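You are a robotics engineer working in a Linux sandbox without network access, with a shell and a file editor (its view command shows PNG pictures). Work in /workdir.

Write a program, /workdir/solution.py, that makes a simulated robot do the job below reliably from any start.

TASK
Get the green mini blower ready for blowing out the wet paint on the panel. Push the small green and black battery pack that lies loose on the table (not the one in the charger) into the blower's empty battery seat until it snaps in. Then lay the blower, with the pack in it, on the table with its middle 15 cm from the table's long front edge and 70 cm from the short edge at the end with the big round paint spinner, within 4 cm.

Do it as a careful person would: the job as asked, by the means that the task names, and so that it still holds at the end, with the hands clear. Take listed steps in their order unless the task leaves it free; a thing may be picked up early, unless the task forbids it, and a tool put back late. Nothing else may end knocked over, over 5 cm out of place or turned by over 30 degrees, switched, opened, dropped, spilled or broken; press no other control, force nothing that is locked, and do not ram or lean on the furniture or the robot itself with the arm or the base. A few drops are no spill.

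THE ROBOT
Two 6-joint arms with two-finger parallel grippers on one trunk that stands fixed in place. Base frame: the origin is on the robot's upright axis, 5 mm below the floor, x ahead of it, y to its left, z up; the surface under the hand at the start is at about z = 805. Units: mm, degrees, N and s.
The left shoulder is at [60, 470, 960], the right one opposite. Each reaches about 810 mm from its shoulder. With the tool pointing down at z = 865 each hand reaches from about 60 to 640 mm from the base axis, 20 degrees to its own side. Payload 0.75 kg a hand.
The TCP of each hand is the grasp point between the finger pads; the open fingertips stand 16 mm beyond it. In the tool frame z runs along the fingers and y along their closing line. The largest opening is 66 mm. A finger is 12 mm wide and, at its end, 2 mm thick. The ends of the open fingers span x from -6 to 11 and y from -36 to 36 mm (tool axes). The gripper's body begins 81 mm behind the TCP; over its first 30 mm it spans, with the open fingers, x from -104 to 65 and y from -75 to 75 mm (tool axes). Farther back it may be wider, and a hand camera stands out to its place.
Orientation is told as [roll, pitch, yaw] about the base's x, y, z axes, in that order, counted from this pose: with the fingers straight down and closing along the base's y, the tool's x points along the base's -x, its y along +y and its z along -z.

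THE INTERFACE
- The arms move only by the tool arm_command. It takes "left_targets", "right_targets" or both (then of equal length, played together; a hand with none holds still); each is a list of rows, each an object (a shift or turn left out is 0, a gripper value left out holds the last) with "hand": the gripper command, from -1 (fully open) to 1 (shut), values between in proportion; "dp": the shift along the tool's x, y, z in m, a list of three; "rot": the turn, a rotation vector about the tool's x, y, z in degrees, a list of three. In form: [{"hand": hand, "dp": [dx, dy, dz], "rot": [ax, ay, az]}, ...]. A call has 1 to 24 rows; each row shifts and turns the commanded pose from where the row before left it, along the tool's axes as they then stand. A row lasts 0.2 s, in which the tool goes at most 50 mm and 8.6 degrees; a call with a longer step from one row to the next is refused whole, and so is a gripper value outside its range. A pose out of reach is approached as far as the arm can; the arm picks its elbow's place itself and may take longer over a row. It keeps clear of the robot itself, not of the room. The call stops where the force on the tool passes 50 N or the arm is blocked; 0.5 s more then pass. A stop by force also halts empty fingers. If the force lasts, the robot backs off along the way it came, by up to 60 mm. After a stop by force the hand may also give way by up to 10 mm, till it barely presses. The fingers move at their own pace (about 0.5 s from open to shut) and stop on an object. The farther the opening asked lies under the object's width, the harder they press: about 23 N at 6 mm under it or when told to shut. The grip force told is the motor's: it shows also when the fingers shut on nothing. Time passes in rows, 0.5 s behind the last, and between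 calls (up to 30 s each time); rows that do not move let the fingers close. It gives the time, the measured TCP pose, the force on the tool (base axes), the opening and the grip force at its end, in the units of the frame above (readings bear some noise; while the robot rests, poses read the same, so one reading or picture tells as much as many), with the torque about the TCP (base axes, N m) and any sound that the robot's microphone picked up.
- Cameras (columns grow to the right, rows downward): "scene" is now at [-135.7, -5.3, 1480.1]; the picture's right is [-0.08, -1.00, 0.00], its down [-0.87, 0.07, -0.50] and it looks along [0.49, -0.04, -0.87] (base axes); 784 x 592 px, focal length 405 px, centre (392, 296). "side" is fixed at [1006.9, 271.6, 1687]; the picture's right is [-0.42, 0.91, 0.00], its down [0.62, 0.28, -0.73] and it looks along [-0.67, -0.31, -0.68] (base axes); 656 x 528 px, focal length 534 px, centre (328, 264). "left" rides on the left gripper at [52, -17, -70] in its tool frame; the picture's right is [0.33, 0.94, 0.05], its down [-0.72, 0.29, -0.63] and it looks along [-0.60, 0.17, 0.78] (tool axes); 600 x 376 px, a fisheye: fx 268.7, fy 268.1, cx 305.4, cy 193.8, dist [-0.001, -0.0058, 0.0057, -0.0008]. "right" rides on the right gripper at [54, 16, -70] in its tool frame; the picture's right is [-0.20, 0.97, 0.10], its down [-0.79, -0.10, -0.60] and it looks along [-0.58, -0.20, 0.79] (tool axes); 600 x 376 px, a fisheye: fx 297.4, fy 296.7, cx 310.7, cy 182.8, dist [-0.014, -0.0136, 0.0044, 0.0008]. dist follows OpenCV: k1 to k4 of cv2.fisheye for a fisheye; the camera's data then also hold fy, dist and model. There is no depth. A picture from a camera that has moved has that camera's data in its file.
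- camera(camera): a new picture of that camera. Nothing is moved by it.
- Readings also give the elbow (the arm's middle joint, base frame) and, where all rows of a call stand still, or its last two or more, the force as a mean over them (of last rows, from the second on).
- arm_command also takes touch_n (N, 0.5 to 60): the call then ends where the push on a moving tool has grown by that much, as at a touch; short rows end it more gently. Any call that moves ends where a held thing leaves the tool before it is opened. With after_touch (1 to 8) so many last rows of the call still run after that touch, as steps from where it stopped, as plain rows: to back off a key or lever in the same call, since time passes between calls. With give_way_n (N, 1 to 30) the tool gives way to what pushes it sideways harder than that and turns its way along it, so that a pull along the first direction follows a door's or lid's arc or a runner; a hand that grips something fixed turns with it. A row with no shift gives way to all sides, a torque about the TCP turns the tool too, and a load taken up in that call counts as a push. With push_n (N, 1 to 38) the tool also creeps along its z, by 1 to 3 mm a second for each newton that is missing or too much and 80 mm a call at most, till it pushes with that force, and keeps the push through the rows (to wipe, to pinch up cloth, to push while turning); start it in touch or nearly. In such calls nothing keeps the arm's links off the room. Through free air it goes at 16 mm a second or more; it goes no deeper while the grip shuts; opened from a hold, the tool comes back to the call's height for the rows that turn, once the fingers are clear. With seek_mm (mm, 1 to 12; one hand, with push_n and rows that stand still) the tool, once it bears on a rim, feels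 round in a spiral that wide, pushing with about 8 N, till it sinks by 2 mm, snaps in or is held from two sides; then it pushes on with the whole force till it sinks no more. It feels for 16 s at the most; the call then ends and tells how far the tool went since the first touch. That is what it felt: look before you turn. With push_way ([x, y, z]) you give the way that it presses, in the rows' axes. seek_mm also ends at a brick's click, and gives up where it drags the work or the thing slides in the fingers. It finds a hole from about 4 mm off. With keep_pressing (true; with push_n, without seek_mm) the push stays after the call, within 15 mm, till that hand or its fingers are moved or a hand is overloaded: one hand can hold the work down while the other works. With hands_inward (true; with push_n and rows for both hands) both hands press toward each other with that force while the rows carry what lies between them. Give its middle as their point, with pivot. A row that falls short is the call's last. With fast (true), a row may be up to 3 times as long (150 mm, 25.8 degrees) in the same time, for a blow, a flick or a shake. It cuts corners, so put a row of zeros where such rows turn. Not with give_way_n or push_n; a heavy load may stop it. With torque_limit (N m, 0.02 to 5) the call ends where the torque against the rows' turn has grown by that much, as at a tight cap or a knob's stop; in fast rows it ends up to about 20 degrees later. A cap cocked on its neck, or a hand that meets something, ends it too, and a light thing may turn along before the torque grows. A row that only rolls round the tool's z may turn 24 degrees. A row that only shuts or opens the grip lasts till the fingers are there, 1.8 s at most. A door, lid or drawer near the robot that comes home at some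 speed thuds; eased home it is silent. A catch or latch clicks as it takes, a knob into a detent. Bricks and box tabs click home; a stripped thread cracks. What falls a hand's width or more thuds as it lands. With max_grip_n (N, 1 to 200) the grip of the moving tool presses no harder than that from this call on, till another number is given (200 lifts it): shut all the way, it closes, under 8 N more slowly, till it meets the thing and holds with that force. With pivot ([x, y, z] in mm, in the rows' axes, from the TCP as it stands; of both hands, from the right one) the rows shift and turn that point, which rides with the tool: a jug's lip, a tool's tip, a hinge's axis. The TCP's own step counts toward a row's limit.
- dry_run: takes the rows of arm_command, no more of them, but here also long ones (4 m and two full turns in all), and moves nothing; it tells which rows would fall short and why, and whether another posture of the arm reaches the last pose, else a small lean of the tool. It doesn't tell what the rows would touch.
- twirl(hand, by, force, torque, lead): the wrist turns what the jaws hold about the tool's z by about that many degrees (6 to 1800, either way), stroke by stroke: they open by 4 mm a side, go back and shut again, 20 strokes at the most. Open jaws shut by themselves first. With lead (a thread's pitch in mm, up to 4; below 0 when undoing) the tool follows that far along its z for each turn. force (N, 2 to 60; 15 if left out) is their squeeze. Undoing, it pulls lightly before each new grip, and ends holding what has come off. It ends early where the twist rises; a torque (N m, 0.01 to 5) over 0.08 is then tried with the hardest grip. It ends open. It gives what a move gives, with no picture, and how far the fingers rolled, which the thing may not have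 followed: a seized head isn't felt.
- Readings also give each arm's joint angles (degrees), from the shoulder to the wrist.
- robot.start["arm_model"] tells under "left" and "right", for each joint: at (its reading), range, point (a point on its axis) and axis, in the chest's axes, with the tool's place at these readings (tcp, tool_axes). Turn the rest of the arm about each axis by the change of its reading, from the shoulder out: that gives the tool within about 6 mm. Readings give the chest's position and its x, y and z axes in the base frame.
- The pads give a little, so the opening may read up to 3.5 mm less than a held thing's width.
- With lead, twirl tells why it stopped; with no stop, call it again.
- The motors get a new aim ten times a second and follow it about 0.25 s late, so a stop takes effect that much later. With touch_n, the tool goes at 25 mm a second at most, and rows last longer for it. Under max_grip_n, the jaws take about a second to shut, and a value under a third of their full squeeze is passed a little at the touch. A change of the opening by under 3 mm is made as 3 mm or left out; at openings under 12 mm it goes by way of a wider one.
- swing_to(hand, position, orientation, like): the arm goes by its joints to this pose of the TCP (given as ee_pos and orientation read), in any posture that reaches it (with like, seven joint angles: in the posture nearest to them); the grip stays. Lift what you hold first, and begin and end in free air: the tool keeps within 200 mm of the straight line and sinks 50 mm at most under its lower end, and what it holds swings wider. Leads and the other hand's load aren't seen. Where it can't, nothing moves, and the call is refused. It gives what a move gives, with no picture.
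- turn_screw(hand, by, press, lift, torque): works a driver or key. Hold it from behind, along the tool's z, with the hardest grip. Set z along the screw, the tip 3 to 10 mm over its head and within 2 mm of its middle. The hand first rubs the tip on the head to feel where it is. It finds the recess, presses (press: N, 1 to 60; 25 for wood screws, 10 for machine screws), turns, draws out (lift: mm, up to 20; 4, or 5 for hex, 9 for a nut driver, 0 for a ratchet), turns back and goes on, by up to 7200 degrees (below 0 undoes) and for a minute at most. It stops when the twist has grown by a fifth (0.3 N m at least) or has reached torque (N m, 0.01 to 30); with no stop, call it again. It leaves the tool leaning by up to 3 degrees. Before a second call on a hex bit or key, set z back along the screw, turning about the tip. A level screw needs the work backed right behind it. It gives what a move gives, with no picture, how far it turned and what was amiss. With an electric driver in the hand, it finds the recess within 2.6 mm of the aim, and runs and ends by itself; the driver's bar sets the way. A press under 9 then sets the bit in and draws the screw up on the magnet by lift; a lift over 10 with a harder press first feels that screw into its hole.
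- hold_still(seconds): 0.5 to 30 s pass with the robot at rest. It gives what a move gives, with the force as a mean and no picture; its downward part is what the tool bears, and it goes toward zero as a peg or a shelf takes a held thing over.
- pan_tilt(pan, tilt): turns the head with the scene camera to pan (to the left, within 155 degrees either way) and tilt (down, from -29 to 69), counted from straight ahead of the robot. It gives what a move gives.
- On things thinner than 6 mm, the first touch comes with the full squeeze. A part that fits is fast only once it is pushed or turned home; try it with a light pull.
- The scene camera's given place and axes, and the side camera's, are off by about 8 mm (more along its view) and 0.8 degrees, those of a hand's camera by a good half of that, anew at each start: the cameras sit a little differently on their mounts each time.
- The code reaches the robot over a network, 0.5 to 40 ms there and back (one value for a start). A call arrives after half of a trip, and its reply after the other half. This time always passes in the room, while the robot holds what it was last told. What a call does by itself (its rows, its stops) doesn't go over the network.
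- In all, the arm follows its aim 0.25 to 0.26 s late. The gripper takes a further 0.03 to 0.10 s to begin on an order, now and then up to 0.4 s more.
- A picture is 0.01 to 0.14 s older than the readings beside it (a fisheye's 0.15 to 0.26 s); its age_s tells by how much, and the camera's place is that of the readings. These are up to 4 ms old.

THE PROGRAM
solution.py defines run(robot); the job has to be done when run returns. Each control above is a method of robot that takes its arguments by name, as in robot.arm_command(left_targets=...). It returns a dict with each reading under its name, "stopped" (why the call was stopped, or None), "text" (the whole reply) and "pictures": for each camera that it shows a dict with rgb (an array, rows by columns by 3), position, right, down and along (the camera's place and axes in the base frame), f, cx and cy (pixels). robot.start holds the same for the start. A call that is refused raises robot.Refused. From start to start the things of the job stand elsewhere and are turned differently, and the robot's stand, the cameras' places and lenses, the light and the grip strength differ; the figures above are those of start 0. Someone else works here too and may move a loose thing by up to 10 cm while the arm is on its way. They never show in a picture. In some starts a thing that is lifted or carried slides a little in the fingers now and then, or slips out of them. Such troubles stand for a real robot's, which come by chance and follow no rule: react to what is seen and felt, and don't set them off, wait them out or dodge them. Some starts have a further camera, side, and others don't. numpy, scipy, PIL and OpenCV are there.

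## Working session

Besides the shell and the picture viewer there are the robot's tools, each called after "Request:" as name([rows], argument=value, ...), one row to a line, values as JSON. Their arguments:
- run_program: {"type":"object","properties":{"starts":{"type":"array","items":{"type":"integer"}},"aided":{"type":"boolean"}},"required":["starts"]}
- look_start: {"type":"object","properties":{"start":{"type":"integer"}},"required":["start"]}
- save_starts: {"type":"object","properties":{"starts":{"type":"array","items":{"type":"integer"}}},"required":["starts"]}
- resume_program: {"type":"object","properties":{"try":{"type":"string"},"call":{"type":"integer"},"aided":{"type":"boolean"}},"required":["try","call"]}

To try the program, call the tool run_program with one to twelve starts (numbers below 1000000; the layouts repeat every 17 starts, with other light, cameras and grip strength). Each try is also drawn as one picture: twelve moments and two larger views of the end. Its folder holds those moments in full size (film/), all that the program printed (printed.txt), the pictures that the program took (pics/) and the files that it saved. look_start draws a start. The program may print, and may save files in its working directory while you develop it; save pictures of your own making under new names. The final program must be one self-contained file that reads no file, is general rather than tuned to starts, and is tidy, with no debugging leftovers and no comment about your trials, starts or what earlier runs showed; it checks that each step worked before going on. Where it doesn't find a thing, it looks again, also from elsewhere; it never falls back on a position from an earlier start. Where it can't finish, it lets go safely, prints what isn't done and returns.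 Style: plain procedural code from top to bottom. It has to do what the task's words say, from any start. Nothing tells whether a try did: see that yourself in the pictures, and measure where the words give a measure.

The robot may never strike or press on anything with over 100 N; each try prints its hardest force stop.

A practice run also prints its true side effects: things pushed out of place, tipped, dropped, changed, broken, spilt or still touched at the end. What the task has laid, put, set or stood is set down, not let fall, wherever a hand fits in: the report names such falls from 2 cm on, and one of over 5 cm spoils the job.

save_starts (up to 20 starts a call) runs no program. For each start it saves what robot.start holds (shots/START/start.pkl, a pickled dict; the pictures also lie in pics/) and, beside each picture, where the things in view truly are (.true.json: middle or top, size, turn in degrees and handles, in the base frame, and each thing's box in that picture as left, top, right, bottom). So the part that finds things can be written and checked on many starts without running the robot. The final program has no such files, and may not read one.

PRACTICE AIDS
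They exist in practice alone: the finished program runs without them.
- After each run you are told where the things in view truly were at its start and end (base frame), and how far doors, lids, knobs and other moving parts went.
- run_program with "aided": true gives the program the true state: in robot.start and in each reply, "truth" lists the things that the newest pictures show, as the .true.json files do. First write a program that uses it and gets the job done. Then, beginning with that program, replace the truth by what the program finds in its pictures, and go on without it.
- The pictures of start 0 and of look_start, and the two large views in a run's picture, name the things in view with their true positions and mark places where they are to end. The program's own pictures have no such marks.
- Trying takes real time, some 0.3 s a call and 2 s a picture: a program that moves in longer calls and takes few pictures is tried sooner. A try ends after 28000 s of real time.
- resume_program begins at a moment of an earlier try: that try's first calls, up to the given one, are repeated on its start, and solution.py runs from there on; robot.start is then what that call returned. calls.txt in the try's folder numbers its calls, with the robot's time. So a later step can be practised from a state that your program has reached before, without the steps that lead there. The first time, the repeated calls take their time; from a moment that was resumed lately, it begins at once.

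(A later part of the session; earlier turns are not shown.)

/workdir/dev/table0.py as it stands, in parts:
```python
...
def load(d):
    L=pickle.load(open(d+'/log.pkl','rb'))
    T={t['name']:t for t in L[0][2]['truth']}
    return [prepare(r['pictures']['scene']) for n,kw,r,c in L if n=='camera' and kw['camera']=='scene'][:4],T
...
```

View /workdir/m1.png

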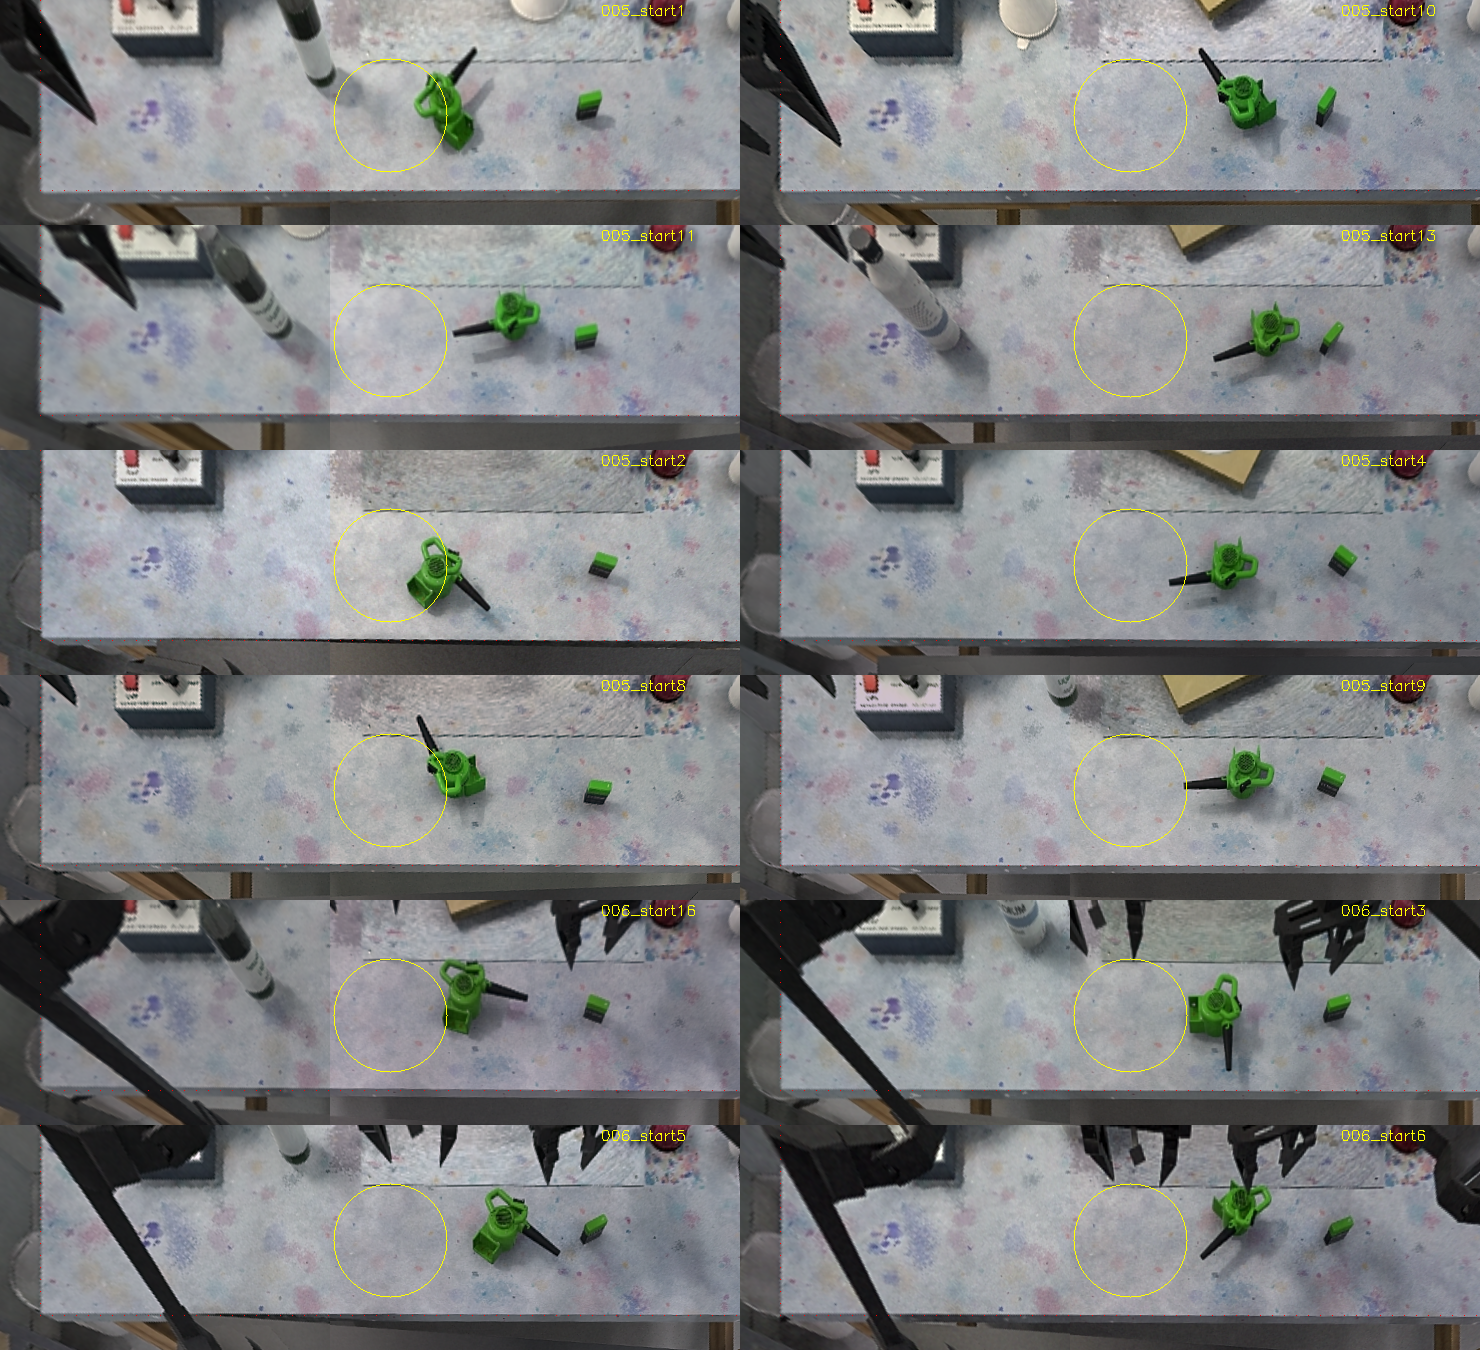

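```bash
cd /workdir && ls . src dev runs && cat src/10_geometry.py src/20_shapes.py dev/head.py
```

```text
.:
crop.png
crop.py
dev
m1.png
m2.png
mont.py
ov.png
ov.py
pics
runs
shots
solution.py
src
start0
zoom.py

dev:
base.py
cam.py
carve.py
e2.py
e3.py
e4.py
e5.py
fitblower.py
fitfinger.py
head.py
models.py
plot5.py
sfm.py
table0.py
track0.py
views0.pkl

runs:
002_start0
003_start0
004_start0
005_start1
005_start10
005_start11
005_start13
005_start2
005_start4
005_start8
005_start9
006_start16
006_start3
006_start5
006_start6

src:
10_geometry.py
20_shapes.py
# ---------------------------------------------------------------- geometry

def turn(vector):
    return Rotation.from_rotvec(vector, degrees=True).as_matrix()


def turn_of(matrix):
    return Rotation.from_matrix(matrix[:3, :3]).as_rotvec(degrees=True)


def frame(place=(0, 0, 0), axes=np.eye(3)):
    result = np.eye(4)
    result[:3, :3], result[:3, 3] = axes, place
    return result


def shift(x=0.0, y=0.0, z=0.0):
    return frame((x, y, z))


def spin(x=0.0, y=0.0, z=0.0):
    return frame(axes=turn([x, y, z]))


def apply(pose, points):
    return np.asarray(points, float) @ pose[:3, :3].T + pose[:3, 3]


def unit(vectors):
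    return vectors / (norm(vectors, axis=-1, keepdims=True) + 1e-12)


def wrap(angle):
    return (angle + 180) % 360 - 180


def heading(vector):
    return np.degrees(np.arctan2(vector[1], vector[0]))


def project(view, points):
    """Pixels of points that are given in the camera's axes."""
    off = np.hypot(points[..., 0], points[..., 1]) + 1e-9
    if "dist" in view:
        angle = np.arctan2(off, points[..., 2])
        scale = angle * np.polyval([*view["dist"][::-1], 1], np.minimum(angle, 1.5) ** 2) / off
    else:
        scale = 1 / np.maximum(points[..., 2], 1e-3)
    return (points[..., :2] * scale[..., None] * [view["f"], view.get("fy", view["f"])]
            + [view["cx"] - 0.5, view["cy"] - 0.5])


def sight_lines(view, pixels):
    """Unit vectors through pixels, in the camera's axes."""
    flat = (np.asarray(pixels, float) - [view["cx"] - 0.5, view["cy"] - 0.5]) / [view["f"], view.get("fy", view["f"])]
    off = norm(flat, axis=-1, keepdims=True) + 1e-9
    angle = np.arctan(off)
    if "dist" in view:
        for _ in range(8):
            angle = off / np.polyval([*view["dist"][::-1], 1], angle ** 2)
    return np.concatenate([np.sin(angle) * flat / off, np.cos(angle)], axis=-1)


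def sample(image, pixels):
    return cv2.remap(image, np.asarray(pixels, np.float32), None, cv2.INTER_LINEAR)


# ---------------------------------------------------------------- shapes

def box(xs, ys, zs):
    return np.array(list(product(xs, ys, zs)), float)


def soft_box(xs, ys, zs, radius):
    rounding = unit(box((0, 1), (0, 1), (0, 1))[1:]) * radius
    return np.vstack([corner + side * (rounding - radius)
                      for corner, side in zip(box(xs, ys, zs), box(*[(-1, 1)] * 3))])


def lathe(x, y, profile, count=32):
    """Points of an upright round body; the profile lists (radius, height)."""
    angles = np.arange(count) * 2 * np.pi / count
    return np.array([(x + r * np.cos(a), y + r * np.sin(a), z) for r, z in profile for a in angles])


def pipe(*sections):
    """Points of a round body along x; a section is (x, y, z, radius)."""
    return np.vstack([lathe(y, z, [(r, x)], 20)[:, [2, 0, 1]] for x, y, z, r in sections])


def balls(radius, *centres):
    rings = np.radians([-75, -45, -15, 15, 45, 75])
    ball = lathe(0, 0, list(zip(radius * np.cos(rings), radius * np.sin(rings))), 12)
    return np.vstack([ball + centre for centre in centres])


def solid(parts):
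    """A shape made of convex parts, each as (shade, corners, face planes)."""
    return [(shade, points, np.unique(ConvexHull(points).equations.round(5), axis=0)) for shade, points in parts]


def shades_seen(shape, eye, targets):
    """The shade of the first part that each ray from the eye through a target meets."""
    ways = unit(targets - eye)
    depth, shades = np.full(len(ways), np.inf), np.full(len(ways), LIGHT)
    for shade, points, planes in shape:
        middle = points.mean(0)
        near = np.flatnonzero(norm(np.cross(ways, middle - eye), axis=1) <= norm(points - middle, axis=1).max())
        slope = ways[near] @ planes[:, :3].T
        reach = -(planes[:, :3] @ eye + planes[:, 3]) / np.where(slope == 0, 1e-12, slope)
        enter = np.where(slope < 0, reach, 0).max(1)
        met = (enter < np.where(slope >= 0, reach, np.inf).min(1)) & (enter < depth[near])
        depth[near[met]], shades[near[met]] = enter[met], shade
    return shades


from itertools import product
import cv2, pickle, json, sys, time
import numpy as np
from numpy.linalg import inv, norm
from scipy.spatial import ConvexHull
from scipy.spatial.transform import Rotation
LIGHT,GREEN,DARK=0,1,2
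np.set_printoptions(suppress=True,linewidth=200,precision=2)
```

```bash
cd /workdir && cat dev/track0.py dev/models.py dev/base.py
```

```text
def prepare(pic):
    v=dict(pic); rgb=pic['rgb'].astype(np.float32)
    lum=rgb.mean(2); px=rgb[lum>np.percentile(lum,65)]
    white=np.median(px,0); rgb=rgb/white
    v['bright']=rgb.mean(2); v['green']=rgb[...,1]-(rgb[...,0]*.75+rgb[...,2]*.25); v['nrgb']=rgb
    u,_,w=np.linalg.svd(np.array([pic['right'],pic['down'],pic['along']]).T)
    v['pose']=frame(pic['position'],u@w)
    v['free']=np.ones(lum.shape,np.float32)
    return v
def outline(shape,eye,pixel,step=3):
    P=[];N=[];I=[];off=0
    for shade,pts,_ in shape:
        way=unit(pts.mean(0)-eye); a=unit(np.cross(way,[.6,.8,.01])); b=np.cross(way,a)
        d=pts-eye; flat=np.c_[d@a,d@b]/(d@way)[:,None]
        ring=cv2.convexHull((flat*1000).astype(np.float32),returnPoints=False).ravel(); ring=np.r_[ring,ring[0]]
        L=np.r_[0,np.cumsum(norm(np.diff(flat[ring],axis=0),axis=1))]
        s=np.interp(np.arange(pixel,L[-1],pixel*step),L,np.arange(len(L))); k=s.astype(int); t=s-k
        p=pts[ring[k]]*(1-t[:,None])+pts[ring[k+1]]*t[:,None]
        n=unit(np.cross(pts[ring[k+1]]-pts[ring[k]],p-eye))*norm(p-eye,axis=1,keepdims=True)*pixel
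        P.append(p);N.append(n);I.append(np.c_[ring[k]+off,ring[k+1]+off,t]);off+=len(pts)
    P,N,I=map(np.vstack,(P,N,I))
    s=shades_seen(shape,eye,np.vstack([P+N*k for k in(-2.5,-.1,.1,2.5)])).reshape(4,-1)
    ok=(s[0]==s[1])&(s[2]==s[3])&(s[1]!=s[2])&(s.max(0)<3)
    g=(s[1]==GREEN)|(s[2]==GREEN)
    N=N*np.where(np.where(g,s[1]==GREEN,s[1]==LIGHT),1,-1)[:,None]
    return P[ok],N[ok],g[ok],I[ok]
def edges(v,T,P,N,g,span):
    uv=project(v,apply(T,P)); n=unit(project(v,apply(T,P+N))-uv)
    ts=np.arange(-span-3,span+3.1,.5)
    grid=uv[:,None]+n[:,None]*ts[:,None]; side=(n[:,::-1]*[1,-1])[:,None]
    f=sum(np.where(g[:,None],sample(v['green'],grid+side*k),sample(v['bright'],grid+side*k)) for k in(-1,0,1))/3
    fr=sample(v['free'],grid)
    drop=cv2.filter2D(f,-1,np.array([[1,2,2,0,-2,-2,-1]],np.float32)/5)
    hi,lo=f[:,1:-11],f[:,11:-1]; d0,d1,d2=drop[:,5:-7],drop[:,6:-6],drop[:,7:-5]
    ok=(d1>d0)&(d1>=d2)&(hi-lo>.06)&(lo<hi*np.where(g,.45,.7)[:,None])&(fr[:,1:-11]>.99)&(fr[:,11:-1]>.99)
    sc=ok*(hi-lo)/(abs(hi)+.1)*np.sqrt(abs(d1))/(1+(ts[6:-6]/span)**2*2)
    k=sc.argmax(1);r=np.arange(len(k))
    t=ts[6:-6][k]+.25*(d0-d2)[r,k]/np.minimum((d0+d2-2*d1)[r,k],-1e-6)
    return uv+n*t[:,None],n,ok[r,k]&(fr[:,len(ts)//2]>.99),fr[:,len(ts)//2]>.99
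def fit(v,shape,T,sig=(20,20,20,4,4,4),spans=(14,9,6,4,2.5,2),keep=None,mid=(0,0,30)):
    x=np.zeros(6);mid=np.array(mid,float)
    mk=lambda x:T@shift(*(mid+x[:3]))@spin(*x[3:])@shift(*-mid)
    for span in spans:
        P,N,g,I=outline(shape,inv(mk(x))[:3,3],1/v['f'])
        if keep is not None: m=keep(P);P,N,g,I=P[m],N[m],g[m],I[m]
        e,n,ok,vis=edges(v,mk(x),P,N,g,span)
        res=lambda x:((project(v,apply(mk(x),P))-e)*n).sum(1)
        J=np.array([(res(x+d)-res(x))/.01 for d in np.eye(6)*.01]).T
        for s in (span,span/2,span/4,span/4):
            r=res(x);w=ok/(1+(r/s)**2)**2/(span/2)**2
            W=np.diag(1/np.array(sig,float)**2)
            x=x-np.linalg.solve(J.T@(J*w[:,None])+W,J.T@(w*r)+W@x)
    r=res(x)
    return mk(x),dict(P=P,e=e,n=n,ok=ok,vis=vis,I=I,r=r,g=g,score=(ok&(abs(r)<1)).sum()/max(vis.sum(),1),x=x)
def draw(v,T,info,sc=3,half=90):
    uv=project(v,apply(T,info['P']));c=((uv.min(0)+uv.max(0))/2).astype(int)
    hx,hy=(half,half) if np.isscalar(half) else half
    M=np.array([[sc,0,-(c[0]-hx)*sc],[0,sc,-(c[1]-hy)*sc]],float)
    im=cv2.warpAffine((255*(v['rgb'][...,::-1]/255)**.7).astype(np.uint8),M,(2*hx*sc,2*hy*sc),flags=cv2.INTER_CUBIC)
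    for p,ok,r,vis in zip(uv,info['ok'],info['r'],info['vis']):
        if vis: cv2.circle(im,tuple(((M@[*p,1])*16).astype(int)),20,(255,255,0) if ok and abs(r)<1 else (0,0,255),-1,cv2.LINE_AA,4)
    cv2.putText(im,'%.2f'%info['score'],(3,15),0,.5,(0,255,255))
    return im
def sheet(ims,n,out='m1.png'):
    ims=list(ims)
    while len(ims)%n: ims.append(ims[0]*0)
    cv2.imwrite(out,np.vstack([np.hstack(ims[i:i+n]) for i in range(0,len(ims),n)]))
BP={'br': 26.5,'br0':24.5, 'br2': 27.3, 'bx': 0.24, 'by': -0.79, 'vx': 0.19, 'vy': -0.53, 'vr': 29.33, 'vz0': 32.91, 'vz1': 46.3, 'vz2': 49.48, 'vr2': 26.01, 'rr': 17.55, 'rz': 57.5, 'sx0': -31.25, 'sx1': 16.26, 'sw': 2.3, 'sy0': -50.99, 'sy1': -32.11, 'sy2': -12.13, 'sz': 31.8, 'fz': 7.45, 'fy': -51.1, 'hr': 5.44, 'hz': 51.67, 'h0x': -21.39, 'h0y': -1.66, 'h1x': -42.46, 'h1y': 9.11, 'h2x': -44.96, 'h2y': 15.11, 'h3x': -39.72, 'h3y': 30.59, 'h4x': -34.74, 'h4y': 33.82, 'h5x': -1.53, 'h5y': 31.48, 'h6x': 20.5, 'h6y': 36.5, 'h7x': 27.7, 'h7y': 19, 'h8x': 20, 'h8y': 6, 'ny': 18.97, 'nz': 39.63, 'cr': 10.59, 'cx': 35.65, 'nr0': 9.6, 'nr1': 5.21, 'nx': 113.47, 'c0': -15.18, 'c1': 0.44, 'cy': -42.08, 'cw': 2.0, 'ch': 3.04, 's0x': -21.45, 's0y': -8.5, 's1x': -3.03, 's1y': -23.38, 's2x': 18.24, 's2y': -14.74, 's_z': 50.82, 's_r': 1.53, 's3x': 19.5, 's3y': 35.5, 's3z': 58.0, 'wx': 4.23, 'wy': 37.45, 'wa': 27.15, 'wl': 9.96, 'ww': 3.23, 'wz0': 46.15, 'wz1': 59.0,
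'kx':9,'ky':32.5,'ka':20,'kl':14,'kw':5.8,'kz0':45,'kz1':58,'px':11,'py':-27,'pz':31.8}
BP={k:v/.966 for k,v in BP.items()}
def blower_parts(p):
    globals().update({'_'+k:v for k,v in p.items()})
    H=[(p[f'h{i}x'],p[f'h{i}y'],_hz) for i in range(9)]
    P=[(GREEN,lathe(_bx,_by,[(_br0,0),(_br,3),(_br2,31)])),
       (GREEN,lathe(_vx,_vy,[(_vr-3,_vz0-4),(_vr,_vz0),(_vr,_vz1),(_vr*.7+_vr2*.3,_vz1*.3+_vz2*.7),(_vr2,_vz2)])),
       (GREEN,lathe(0,0,[(_rr,50),(_rr,_rz)])),
       (3,lathe(0,0,[(15,_rz),(15,_rz+.1)],16)),
       (GREEN,soft_box((_sx0,_sx1),(_sy1,_sy2),(0,_sz),2.5)),
       (GREEN,soft_box((_sx0,_sx0+_sw),(_sy0,_sy1+3),(0,_sz),.7)),
       (GREEN,soft_box((_sx1-_sw,_sx1),(_sy0,_sy1+3),(0,_sz),.7)),
       (GREEN,soft_box((_sx0,_sx1),(_fy,_sy1+3),(0,_fz),1)),
       (GREEN,pipe((0,_ny,_nz,_cr),(_cx,_ny,_nz,_cr))),
       (DARK,pipe((_cx,_ny,_nz,_nr0),(_nx,_ny,_nz,_nr1))),
       (DARK,apply(shift(_wx,_wy)@spin(z=_wa),box((-_wl,_wl),(-_ww,_ww),(_wz0,_wz1)))),
       (GREEN,apply(shift(_kx,_ky)@spin(z=_ka),soft_box((-_kl,_kl),(-_kw,_kw),(_kz0,_kz1),2.5)))]
    P+=[(GREEN,balls(_hr,a,b)) for a,b in zip(H,H[1:])]
    P+=[(LIGHT,box((c-_cw,c+_cw),(_cy-_ch,_cy+_ch),(_fz,_fz+.1))) for c in(_c0,_c1)]
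    P+=[(LIGHT,lathe(p[f's{i}x'],p[f's{i}y'],[(_s_r,_s_z-.1),(_s_r,_s_z)],10)) for i in range(3)]
    return P
PP=dict(bl=20,bw=8,cl=21,cw=9,cz=27,top=42,r=2.5,br=1)
def pack_parts(p):
    return [(DARK,soft_box((-p['bl'],p['bl']),(-p['bw'],p['bw']),(0,34),p['br'])),(GREEN,soft_box((-p['cl'],p['cl']),(-p['cw'],p['cw']),(p['cz'],p['top']),p['r']))]
import numpy as np, pickle, cv2
from scipy.spatial.transform import Rotation as Rot
R0=np.diag([-1.,1,-1])
S={'log':[]}
SH={'left':np.array([60,470,960.1]),'right':np.array([60,-470,960.1])}
def pose(h,r=None):
    r=r or S['r']
    return np.array(r[h+'_ee_pos'],float),Rot.from_euler('xyz',r[h+'_orientation'],degrees=True).as_matrix()@R0
def ori(r,p,y): return Rot.from_euler('xyz',[r,p,y],degrees=True).as_matrix()@R0
def rotv(v): return Rot.from_rotvec(v,degrees=True).as_matrix()
def vrot(R): return Rot.from_matrix(R).as_rotvec(degrees=True)
def Rz(a): return rotv([0,0,a])
def Ry(a): return rotv([0,a,0])
def Rx(a): return rotv([a,0,0])
def fk(h,q):
    A=Rz(q[0]); e=SH[h]+A@Ry(q[1]+11.23)@[0,0,305.8]
    B=A@Ry(q[1]+q[2]); w=e+B@[0,0,300.]
    C=B@Rz(q[3])@Ry(q[4])@Rz(q[5])
    return w+C@[0,0,199.7],C
def ik(h,p,R):
    w=p-R[:,2]*199.7-SH[h]; d=np.linalg.norm(w)
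    if d>605.5: return None
    q0=np.degrees(np.arctan2(w[1],w[0]))
    el=np.degrees(np.arccos((d*d-305.8**2-300**2)/(2*305.8*300)))
    a=np.degrees(np.arccos(w[2]/d)-np.arccos((d*d+305.8**2-300**2)/(2*305.8*d)))
    q1=a-11.23;q2=el+11.23
    M=(Rz(q0)@Ry(q1+q2)).T@R
    return np.r_[q0,q1,q2,Rot.from_matrix(M).as_euler('ZYZ',degrees=True)]
def joints(h,r=None):
    r=r or S['r']
    q=np.delete(np.array(r[h+'_joint angles'],float),2)
    return q*([-1,1,1,-1,1,-1] if h=='left' else 1)
def call(name,**kw):
    r=getattr(S['robot'],name)(**kw)
    if 'left_ee_pos' in r: S['r']=r
    S['log'].append((name,kw,r,dict(S['cmd'])))
    return r
def play(h,poses,**kw):
    p,R=S['cmd'][h]; rows=[]
    for q,Q in poses:
        rows.append({'dp':[float(v) for v in R.T@(q-p)/1000],'rot':[float(v) for v in vrot(R.T@Q)]}); p,R=q,Q
    for i in range(0,len(rows),24):
        S['cmd'][h]=poses[min(i+23,len(rows)-1)]
        r=call('arm_command',**{h+'_targets':rows[i:i+24]},**kw)
        if r['stopped']: print('STOP',r['stopped']); break
    return r
def movej(h,p,R,**kw):
    p=np.array(p,float)
    qa=ik(h,*S['cmd'][h]); qb=ik(h,p,R)
    if qb is None or abs(qb[5])>173 or qb[1]>69 or qb[4]>124: print('unreachable',p,qb); return False
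    n=1
    while True:
        P=[fk(h,qa+(qb-qa)*i/n) for i in range(n+1)]
        if all(np.linalg.norm(a[0]-b[0])<40 and np.linalg.norm(vrot(a[1].T@b[1]))<8.4 for a,b in zip(P,P[1:])): break
        n+=1
    play(h,P[1:]+[P[-1]]*2,**kw)
    return True
def rep(h):
    p,R=S['cmd'][h];q,Q=pose(h)
    print(h,p.round(1),'err',(q-p).round(1),vrot(Q@R.T).round(1),'F',S['r'][h+'_ft_force'],'q',joints(h),'dq',(ik(h,q,Q)-ik(h,p,R)).round(2))
def init(robot):
    np.set_printoptions(suppress=True,linewidth=200)
    S['robot']=robot;S['r']=robot.start;S['log']=[('start',{},robot.start,{})]
    S['cmd']={h:pose(h) for h in('left','right')}
    return {t['name']:t for t in robot.start.get('truth',[])}
def save(): pickle.dump(S['log'],open('log.pkl','wb'))
def jac(h,q):
    p,R=fk(h,q);J=[]
    for i in range(6):
        d=np.zeros(6);d[i]=.01;a,A=fk(h,q+d)
        J.append(np.r_[(a-p)/1000,np.radians(vrot(A@R.T))]/np.radians(.01))
    return np.array(J).T
def tau(h,r=None):
    r=r or S['r']
    return -jac(h,ik(h,*pose(h,r))).T@np.r_[r[h+'_ft_force'],r[h+'_moment']]
def grip(h,v,**kw): return call('arm_command',**{h+'_targets':[{'hand':v},{},{}]},**kw)
def playq(h,qs,**kw): return play(h,[fk(h,q) for q in qs],**kw)
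```

```bash
cd /workdir && cat dev/table0.py dev/fitfinger.py dev/fitblower.py; cat solution.py | tail -40
```

```text
for f in ('dev/head.py','src/10_geometry.py','src/20_shapes.py','dev/track0.py'): exec(open(f).read())
from scipy.optimize import least_squares
import glob
def load(d):
    L=pickle.load(open(d+'/log.pkl','rb'))
    T={t['name']:t for t in L[0][2]['truth']}
    return [prepare(r['pictures']['scene']) for n,kw,r,c in L if n=='camera' and kw['camera']=='scene'][:4],T
def on_plane(pose,ways,z):
    d=ways@pose[:3,:3].T
    return pose[:3,3]+d*((z-pose[2,3])/d[...,2:])
def mount_error(V,z):
    cell=2.5;G=np.stack(np.meshgrid(np.arange(150,1000,cell),np.arange(-800,950,cell),[z]),-1)[:,:,0]
    x=np.zeros(6);E=lambda x:frame(x[:3],turn(x[3:]))
    for sr in (14,3):
        R=[]
        for v in V:
            uv=project(v,apply(inv(v['pose']@E(x)),G));a=np.log(sample(v['nrgb'],uv)+.15)
            d=cv2.GaussianBlur(a,None,1)-cv2.GaussianBlur(a,None,6)
            R.append((d,sample(v['bright'],uv)>.35))
        M=[];h=14
        for i,j in product(range(len(V)),repeat=2):
            if i>=j: continue
            A=[];B=[]
            for r,c in product(range(30,G.shape[0]-30,16),range(30,G.shape[1]-30,16)):
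                w=np.s_[r-h:r+h+1,c-h:c+h+1]
                if not(R[i][1][w].all() and R[j][1][w].all()): continue
                m=cv2.matchTemplate(R[j][0][r-h-sr:r+h+sr+1,c-h-sr:c+h+sr+1],R[i][0][w],cv2.TM_CCOEFF_NORMED)
                _,b,_,(u,w)=cv2.minMaxLoc(m)
                if b>.6 and 0<u<2*sr and 0<w<2*sr:
                    du=.5*(m[w,u-1]-m[w,u+1])/(m[w,u-1]+m[w,u+1]-2*b);dw=.5*(m[w-1,u]-m[w+1,u])/(m[w-1,u]+m[w+1,u]-2*b)
                    A.append(G[r,c]);B.append(G[r,c]+cell*np.array([u-sr+du,w-sr+dw,0]))
            if A: M.append((i,j,apply(inv(V[i]['pose']@E(x)),A),apply(inv(V[j]['pose']@E(x)),B)))
        def f(x):
            r=np.concatenate([(unit(apply(inv(V[j]['pose']@E(x)),on_plane(V[i]['pose']@E(x),A,z)))-unit(B)).ravel() for i,j,A,B in M])*1000
            return np.r_[r/(1+r*r)**.4,x/[6,6,9,.8,.8,.8]]
        x=least_squares(f,x).x
    print('   n',sum(len(m[2]) for m in M),np.median(abs(f(x))).round(2),x)
    return E(x)
if __name__=='__main__':
  ims=[]
  for d in sorted(glob.glob('runs/00[56]*')):
    V,T=load(d);t=T['pouring table front'];z=t['top'][2];t0=time.time()
    E=mount_error(V,803);print(d,time.time()-t0)
    F=shift(*t['top'])@spin(z=t['yaw']+90)@shift(-125.5,920.8)
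    G=apply(F,np.stack(np.meshgrid(np.arange(380,-70,-2.),np.arange(80,-1400,-2.),[0],indexing='ij'),-1)[:,:,0])
    a=[sample(v['nrgb'],project(v,apply(inv(v['pose']@E),G))) for v in V]
    im=a[3].copy();im[:,330:]=a[1][:,330:]
    im=(im[...,::-1]*170).clip(0,255).astype(np.uint8).copy()
    for k in range(0,700,12): im[190,40+k]=(0,0,255);im[max(190-k,0),40]=(0,0,255)
    cv2.circle(im,(390,115),57,(0,255,255));cv2.putText(im,d[5:],(600,15),0,.5,(0,255,255));ims.append(im)
  sheet(ims,2)
for f in ('dev/head.py','src/10_geometry.py','src/20_shapes.py','dev/track0.py'): exec(open(f).read())
from scipy.optimize import least_squares
def tool(r,h): return frame(r[h+'_ee_pos'],Rotation.from_euler('xyz',r[h+'_orientation'],degrees=True).as_matrix()@np.diag([-1.,1,-1]))
V=[]
for i in range(20):
    s=pickle.load(open(f'shots/{i}/start.pkl','rb'))
    for h in('left','right'):
        v=prepare(s['pictures'][h]);v['T0']=inv(v['pose'])@tool(s,h);v['T']=v['T0'];v['gap']=s[h+'_finger_gap'];v['id']=len(V);V.append(v)
for n,kw,r,cmd in pickle.load(open('runs/004_start0/log.pkl','rb')):
    if n=='camera':
        if rd['right_ee_pos'][2]>900:
            v=prepare(r['pictures']['right']);v['T0']=V[1]['T0'];v['T']=v['T0'];v['gap']=rd['right_finger_gap'];v['id']=1;V.append(v)
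    else: rd=r
def parts(p,gap):
    x0,x1,th,z,X0,X1,TH,g0,g1=p
    pts=np.vstack([box((x0,x1),(g0,th),(z,)),box((X0,X1),(g1,TH),(-24,))])+[0,gap/2,0]
    return [(DARK,pts),(DARK,pts*[1,-1,1])]
p=np.array([-1.1,8.74,1.36,15.75,-13.67,17.69,16.67,-0.17,2.99])
for it in range(8):
    infos=[]
    for v in V:
        v['T'],i=fit(v,solid(parts(p,v['gap'])),v['T'],(5,5,5,.2,.2,.2),(24,16,10,6,4) if it<5 else (4,2),lambda P:P[:,2]>-14,inv(v['T'])[:3,3]);infos.append(i)
    def mk(v,x): return spin(*x[3:])@shift(*(v['T0'][:3,:3]@x[:3]))@v['T0']
    def f(x):
        R=[]
        for v,i in zip(V,infos):
            X=np.vstack([a for _,a in parts(x[:9],v['gap'])]);I=i['I'];P=X[I[:,0].astype(int)]*(1-I[:,2:])+X[I[:,1].astype(int)]*I[:,2:]
            R.append((((project(v,apply(mk(v,x[9+6*v['id']:15+6*v['id']]),P))-i['e'])*i['n']).sum(1))[i['ok']])
        r=np.concatenate(R);return np.r_[r/(1+(r/.7)**2)**.3,(x[9:].reshape(-1,6)/[4,4,4,.45,.45,.45]).ravel()*1.]
    x=least_squares(f,np.r_[p,np.zeros(240)] if it==0 else x,max_nfev=12,x_scale="jac").x;p=x[:9]
    for v in V: v['T']=mk(v,x[9+6*v['id']:15+6*v['id']])
    print(p,np.median(abs(f(x))),x[9:].reshape(-1,6).std(0),x[9:].reshape(-1,6).mean(0))
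print(x[15:21],np.array([i["score"] for i in infos]))
sheet([draw(v,v['T'],i,2,(190,70)) for v,i in list(zip(V,infos))[-8:]],2)
for f in ('dev/head.py','src/10_geometry.py','src/20_shapes.py','dev/track0.py','dev/models.py'): exec(open(f).read())
from scipy.optimize import least_squares
V=[prepare(v) for v in pickle.load(open('dev/views0.pkl','rb'))]
free=cv2.erode((np.percentile([v['rgb'].mean(2) for v in V],75,axis=0)>60).astype(np.float32),np.ones((7,7)))
for v in V: v['free']=free;v['C']=inv(frame((v['true'][0]-[381.25,-108.04,805])/.966,v['true'][1]))
def run(PB,fn,W,out,half):
    K=list(PB);p0=np.array([PB[k] for k in K],float);p=p0.copy();n=len(K)
    Ts=[v['C']@W for v in V]
    for it in range(6):
        sh=solid(fn(dict(zip(K,p))));infos=[]
        for j,v in enumerate(V):
            Ts[j],i=fit(v,sh,v['C']@W,(3,3,2,.3,.3,.5),(12,8,4,2));infos.append(i)
        use=[j for j,i in enumerate(infos) if i['ok'].sum()>30 and i['score']>.35]
        if it==0: W[:2,3]=np.median([(inv(V[j]['C'])@Ts[j])[:2,3] for j in use],0)
        X0=np.vstack([a for _,a in fn(dict(zip(K,p)))])
        dX=np.array([(np.vstack([a for _,a in fn(dict(zip(K,p+d)))])-X0)/.01 for d in np.eye(n)*.01])
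        def f(x):
            X=X0+np.tensordot(x[:n],dX,1);Wn=W@shift(*x[n:n+3])@spin(*x[n+3:n+6]);R=[]
            for k,j in enumerate(use):
                v,i=V[j],infos[j];I=i['I'];P=X[I[:,0].astype(int)]*(1-I[:,2:])+X[I[:,1].astype(int)]*I[:,2:];y=x[n+6+6*k:n+12+6*k]
                R.append((((project(v,apply(v['C']@Wn@shift(*y[:3])@spin(*y[3:]),P))-i['e'])*i['n']).sum(1))[i['ok']])
            r=np.concatenate(R)
            return np.r_[r/(1+(r/.6)**2)**.35,(x[n+6:].reshape(-1,6)/[1,1,1,.2,.2,.2]).ravel(),(p+x[:n]-p0)*.4,x[n+2:n+5]*[2,50,50]]
        x=least_squares(f,np.zeros(n+6+6*len(use)),max_nfev=10).x
        p+=x[:n];W=W@shift(*x[n:n+3])@spin(*x[n+3:n+6])
        print(len(use),np.median(abs(f(x))),W[:3,3],turn_of(W))
    print({k:round(float(a),2) for k,a in zip(K,p)});print(np.array([i['score'] for i in infos]))
    sheet([draw(V[j],Ts[j],infos[j],3,half) for j in out],3,'m1.png' if half>60 else 'm2.png')
    return W
a=run(BP,blower_parts,spin(z=132.1),(0,1,6,8,10,12,13,14,15),85)
b=run(PP,pack_parts,shift(25/.966,-123.9/.966,0)@spin(z=-61)@shift(1),(16,17,18,19,21,22),55)
print(norm((a-b)[:2,3]),np.hypot(28,128))
def init(robot):
    np.set_printoptions(suppress=True,linewidth=200)
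    S['robot']=robot;S['r']=robot.start;S['log']=[('start',{},robot.start,{})]
    S['cmd']={h:pose(h) for h in('left','right')}
    return {t['name']:t for t in robot.start.get('truth',[])}
def save(): pickle.dump(S['log'],open('log.pkl','wb'))
def jac(h,q):
    p,R=fk(h,q);J=[]
    for i in range(6):
        d=np.zeros(6);d[i]=.01;a,A=fk(h,q+d)
        J.append(np.r_[(a-p)/1000,np.radians(vrot(A@R.T))]/np.radians(.01))
    return np.array(J).T
def tau(h,r=None):
    r=r or S['r']
    return -jac(h,ik(h,*pose(h,r))).T@np.r_[r[h+'_ft_force'],r[h+'_moment']]
def grip(h,v,**kw): return call('arm_command',**{h+'_targets':[{'hand':v},{},{}]},**kw)
def playq(h,qs,**kw): return play(h,[fk(h,q) for q in qs],**kw)
def run(robot):
    T=init(robot)
    h='right'
    movej(h,[440,-100,930],ori(0,0,30))
    q0=ik(h,*S['cmd'][h])
    D=[]
    playq(h,[q0-1,q0-2,q0-3,q0-3,q0-2,q0-1,q0,q0])
    for a in list(np.arange(0,1.5,.06))+list(np.arange(1.5,-3,-.1)):
        playq(h,[q0+a]); D.append(np.r_[a,ik(h,*pose(h))-q0])
    E=[]
    for sp in (3,1,.3,.1):
        for s in (1,-1,1,-1):
            n=int(min(20,6/sp))
            playq(h,[q0-s*3,q0-s*6,q0-s*6]) if 0 else None
            movej(h,*fk(h,q0-s*6))
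            playq(h,[q0-s*a for a in np.linspace(6,n*sp,4)[1:]]+[q0-s*a for a in np.linspace(n*sp,0,max(n,3)+1)[1:]])
            E.append(np.r_[sp,s,ik(h,*pose(h))-q0])
    pickle.dump((np.array(D),np.array(E)),open('id.pkl','wb'))
    for h,s in(('left',1),('right',-1)):
        movej(h,[200,440*s,1280],ori(0,0,0))
    for pan,tilt in ((-20,58),(5,36),(25,60),(58,38)):
        call('pan_tilt',pan=pan,tilt=tilt);call('hold_still',seconds=.5);call('camera',camera='scene')
    save()
```

View /workdir/start0/pics/000_scene.png

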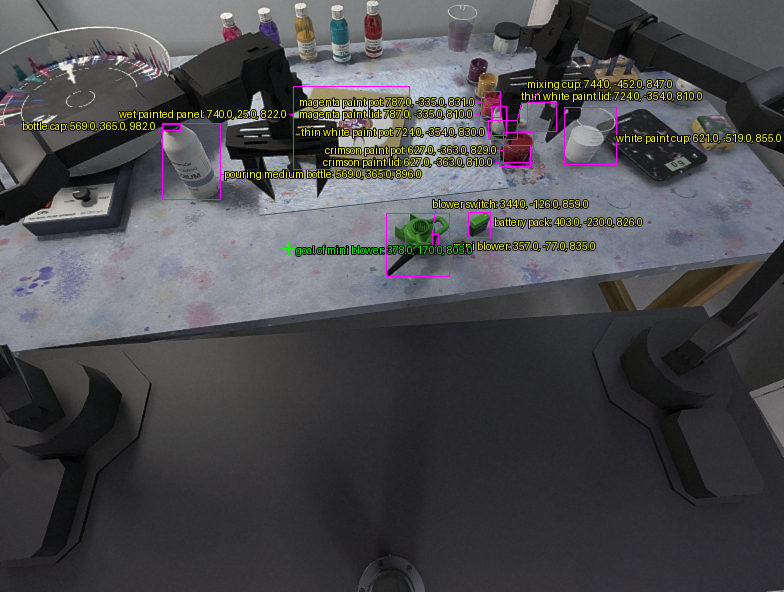

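```bash
cd /workdir && ls runs/002_start0/pics runs/003_start0/pics | head -80; python3 -c "
import pickle
import json,glob
for i in range(17):
    T={}
    for f in glob.glob(f'shots/{i}/pics/*.true.json'):
        d=json.load(open(f))
        for t in (d if isinstance(d,list) else d.get('things',d.get('truth',[]))): T[t['name']]=t
    if i==0: print(list(T))
    print(i,[(k[:12],t.get('middle',t.get('top')),t.get('yaw')) for k,t in T.items() if 'blower' in k or ('pack' in k) or 'table front' in k])
"
```

```text
runs/002_start0/pics:
000_left.json
000_left.png
000_right.json
000_right.png
000_scene.json
000_scene.png
000_side.json
000_side.png
003_right.json
003_right.png
005_right.json
005_right.png
008_right.json
008_right.png
010_right.json
010_right.png
012_right.json
012_right.png
015_right.json
015_right.png
017_right.json
017_right.png
019_right.json
019_right.png
022_right.json
022_right.png
024_right.json
024_right.png
028_left.json
028_left.png
030_left.json
030_left.png
033_left.json
033_left.png
035_left.json
035_left.png
037_left.json
037_left.png
039_left.json
039_left.png
042_left.json
042_left.png
044_left.json
044_left.png
046_left.json
046_left.png
050_scene.json
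050_scene.png
052_scene.json
052_scene.png
054_scene.json
054_scene.png
056_scene.json
056_scene.png

runs/003_start0/pics:
000_left.json
000_left.png
000_right.json
000_right.png
000_scene.json
000_scene.png
000_side.json
000_side.png
007_right.json
007_right.png
012_right.json
012_right.png
016_right.json
016_right.png
021_right.json
021_right.png
026_right.json
026_right.png
031_right.json
031_right.png
035_right.json
035_right.png
040_right.json
['mini blower', 'pouring table front', 'battery pack', 'blower switch', 'blower impeller', 'crimson paint pot', 'crimson paint lid', 'white paint cup', 'bottle cap', 'thin white paint pot', 'thin white paint lid', 'pouring medium bottle', 'mixing cup', 'magenta paint pot', 'magenta paint lid', 'wet painted panel']
0 [('mini blower', None, 133.0), ('pouring tabl', [369.0, -52.0, 805.0], -86.0), ('battery pack', None, -60.0), ('blower switc', None, None), ('blower impel', None, None)]
1 [('mini blower', None, -43.0), ('pouring tabl', [497.0, -52.0, 806.0], -95.0), ('battery pack', None, -82.0), ('blower impel', None, None), ('blower switc', None, None)]
2 [('mini blower', None, -134.0), ('pouring tabl', [325.0, -62.0, 807.0], -89.0), ('battery pack', None, -107.0), ('blower switc', None, None), ('blower impel', None, None)]
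3 [('mini blower', None, -172.0), ('pouring tabl', [425.0, 7.0, 792.0], -84.0), ('blower impel', None, None), ('blower switc', None, None), ('battery pack', None, -68.0)]
4 [('mini blower', None, 99.0), ('pouring tabl', [346.0, -101.0, 807.0], -90.0), ('blower switc', None, None), ('blower impel', None, None), ('battery pack', None, -128.0)]
5 [('mini blower', None, -134.0), ('pouring tabl', [360.0, -6.0, 803.0], -86.0), ('battery pack', None, -58.0), ('blower switc', None, None), ('blower impel', None, None)]
6 [('mini blower', None, 132.0), ('pouring tabl', [378.0, -80.0, 800.0], -86.0), ('battery pack', None, -64.0), ('blower impel', None, None), ('blower switc', None, None)]
7 [('mini blower', None, 83.0), ('pouring tabl', [378.0, -91.0, 806.0], -93.0), ('blower switc', None, None), ('blower impel', None, None), ('battery pack', None, -140.0)]
8 [('mini blower', None, 22.0), ('pouring tabl', [372.0, -68.0, 794.0], -92.0), ('blower impel', None, None), ('battery pack', None, -99.0), ('blower switc', None, None)]
9 [('mini blower', None, 96.0), ('pouring tabl', [383.0, -53.0, 804.0], -89.0), ('blower switc', None, None), ('battery pack', None, -113.0)]
10 [('mini blower', None, 27.0), ('pouring tabl', [535.0, -12.0, 799.0], -97.0), ('battery pack', None, -40.0), ('blower switc', None, None)]
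11 [('mini blower', None, 96.0), ('pouring tabl', [400.0, 44.0, 804.0], -96.0), ('blower switc', None, None), ('blower impel', None, None), ('battery pack', None, -84.0)]
12 [('mini blower', None, -80.0), ('pouring tabl', [383.0, -24.0, 810.0], -87.0), ('blower impel', None, None), ('battery pack', None, -74.0), ('blower switc', None, None)]
13 [('mini blower', None, 108.0), ('pouring tabl', [362.0, -37.0, 809.0], -91.0), ('blower switc', None, None), ('blower impel', None, None), ('battery pack', None, -42.0)]
14 [('mini blower', None, -70.0), ('pouring tabl', [391.0, -92.0, 791.0], -86.0), ('blower impel', None, None), ('blower switc', None, None), ('battery pack', None, -57.0)]
15 [('mini blower', None, 85.0), ('pouring tabl', [385.0, -69.0, 804.0], -86.0), ('blower switc', None, None), ('battery pack', None, -49.0)]
16 [('mini blower', None, -103.0), ('pouring tabl', [386.0, 42.0, 802.0], -87.0), ('battery pack', None, -108.0), ('blower impel', None, None), ('blower switc', None, None)]
```

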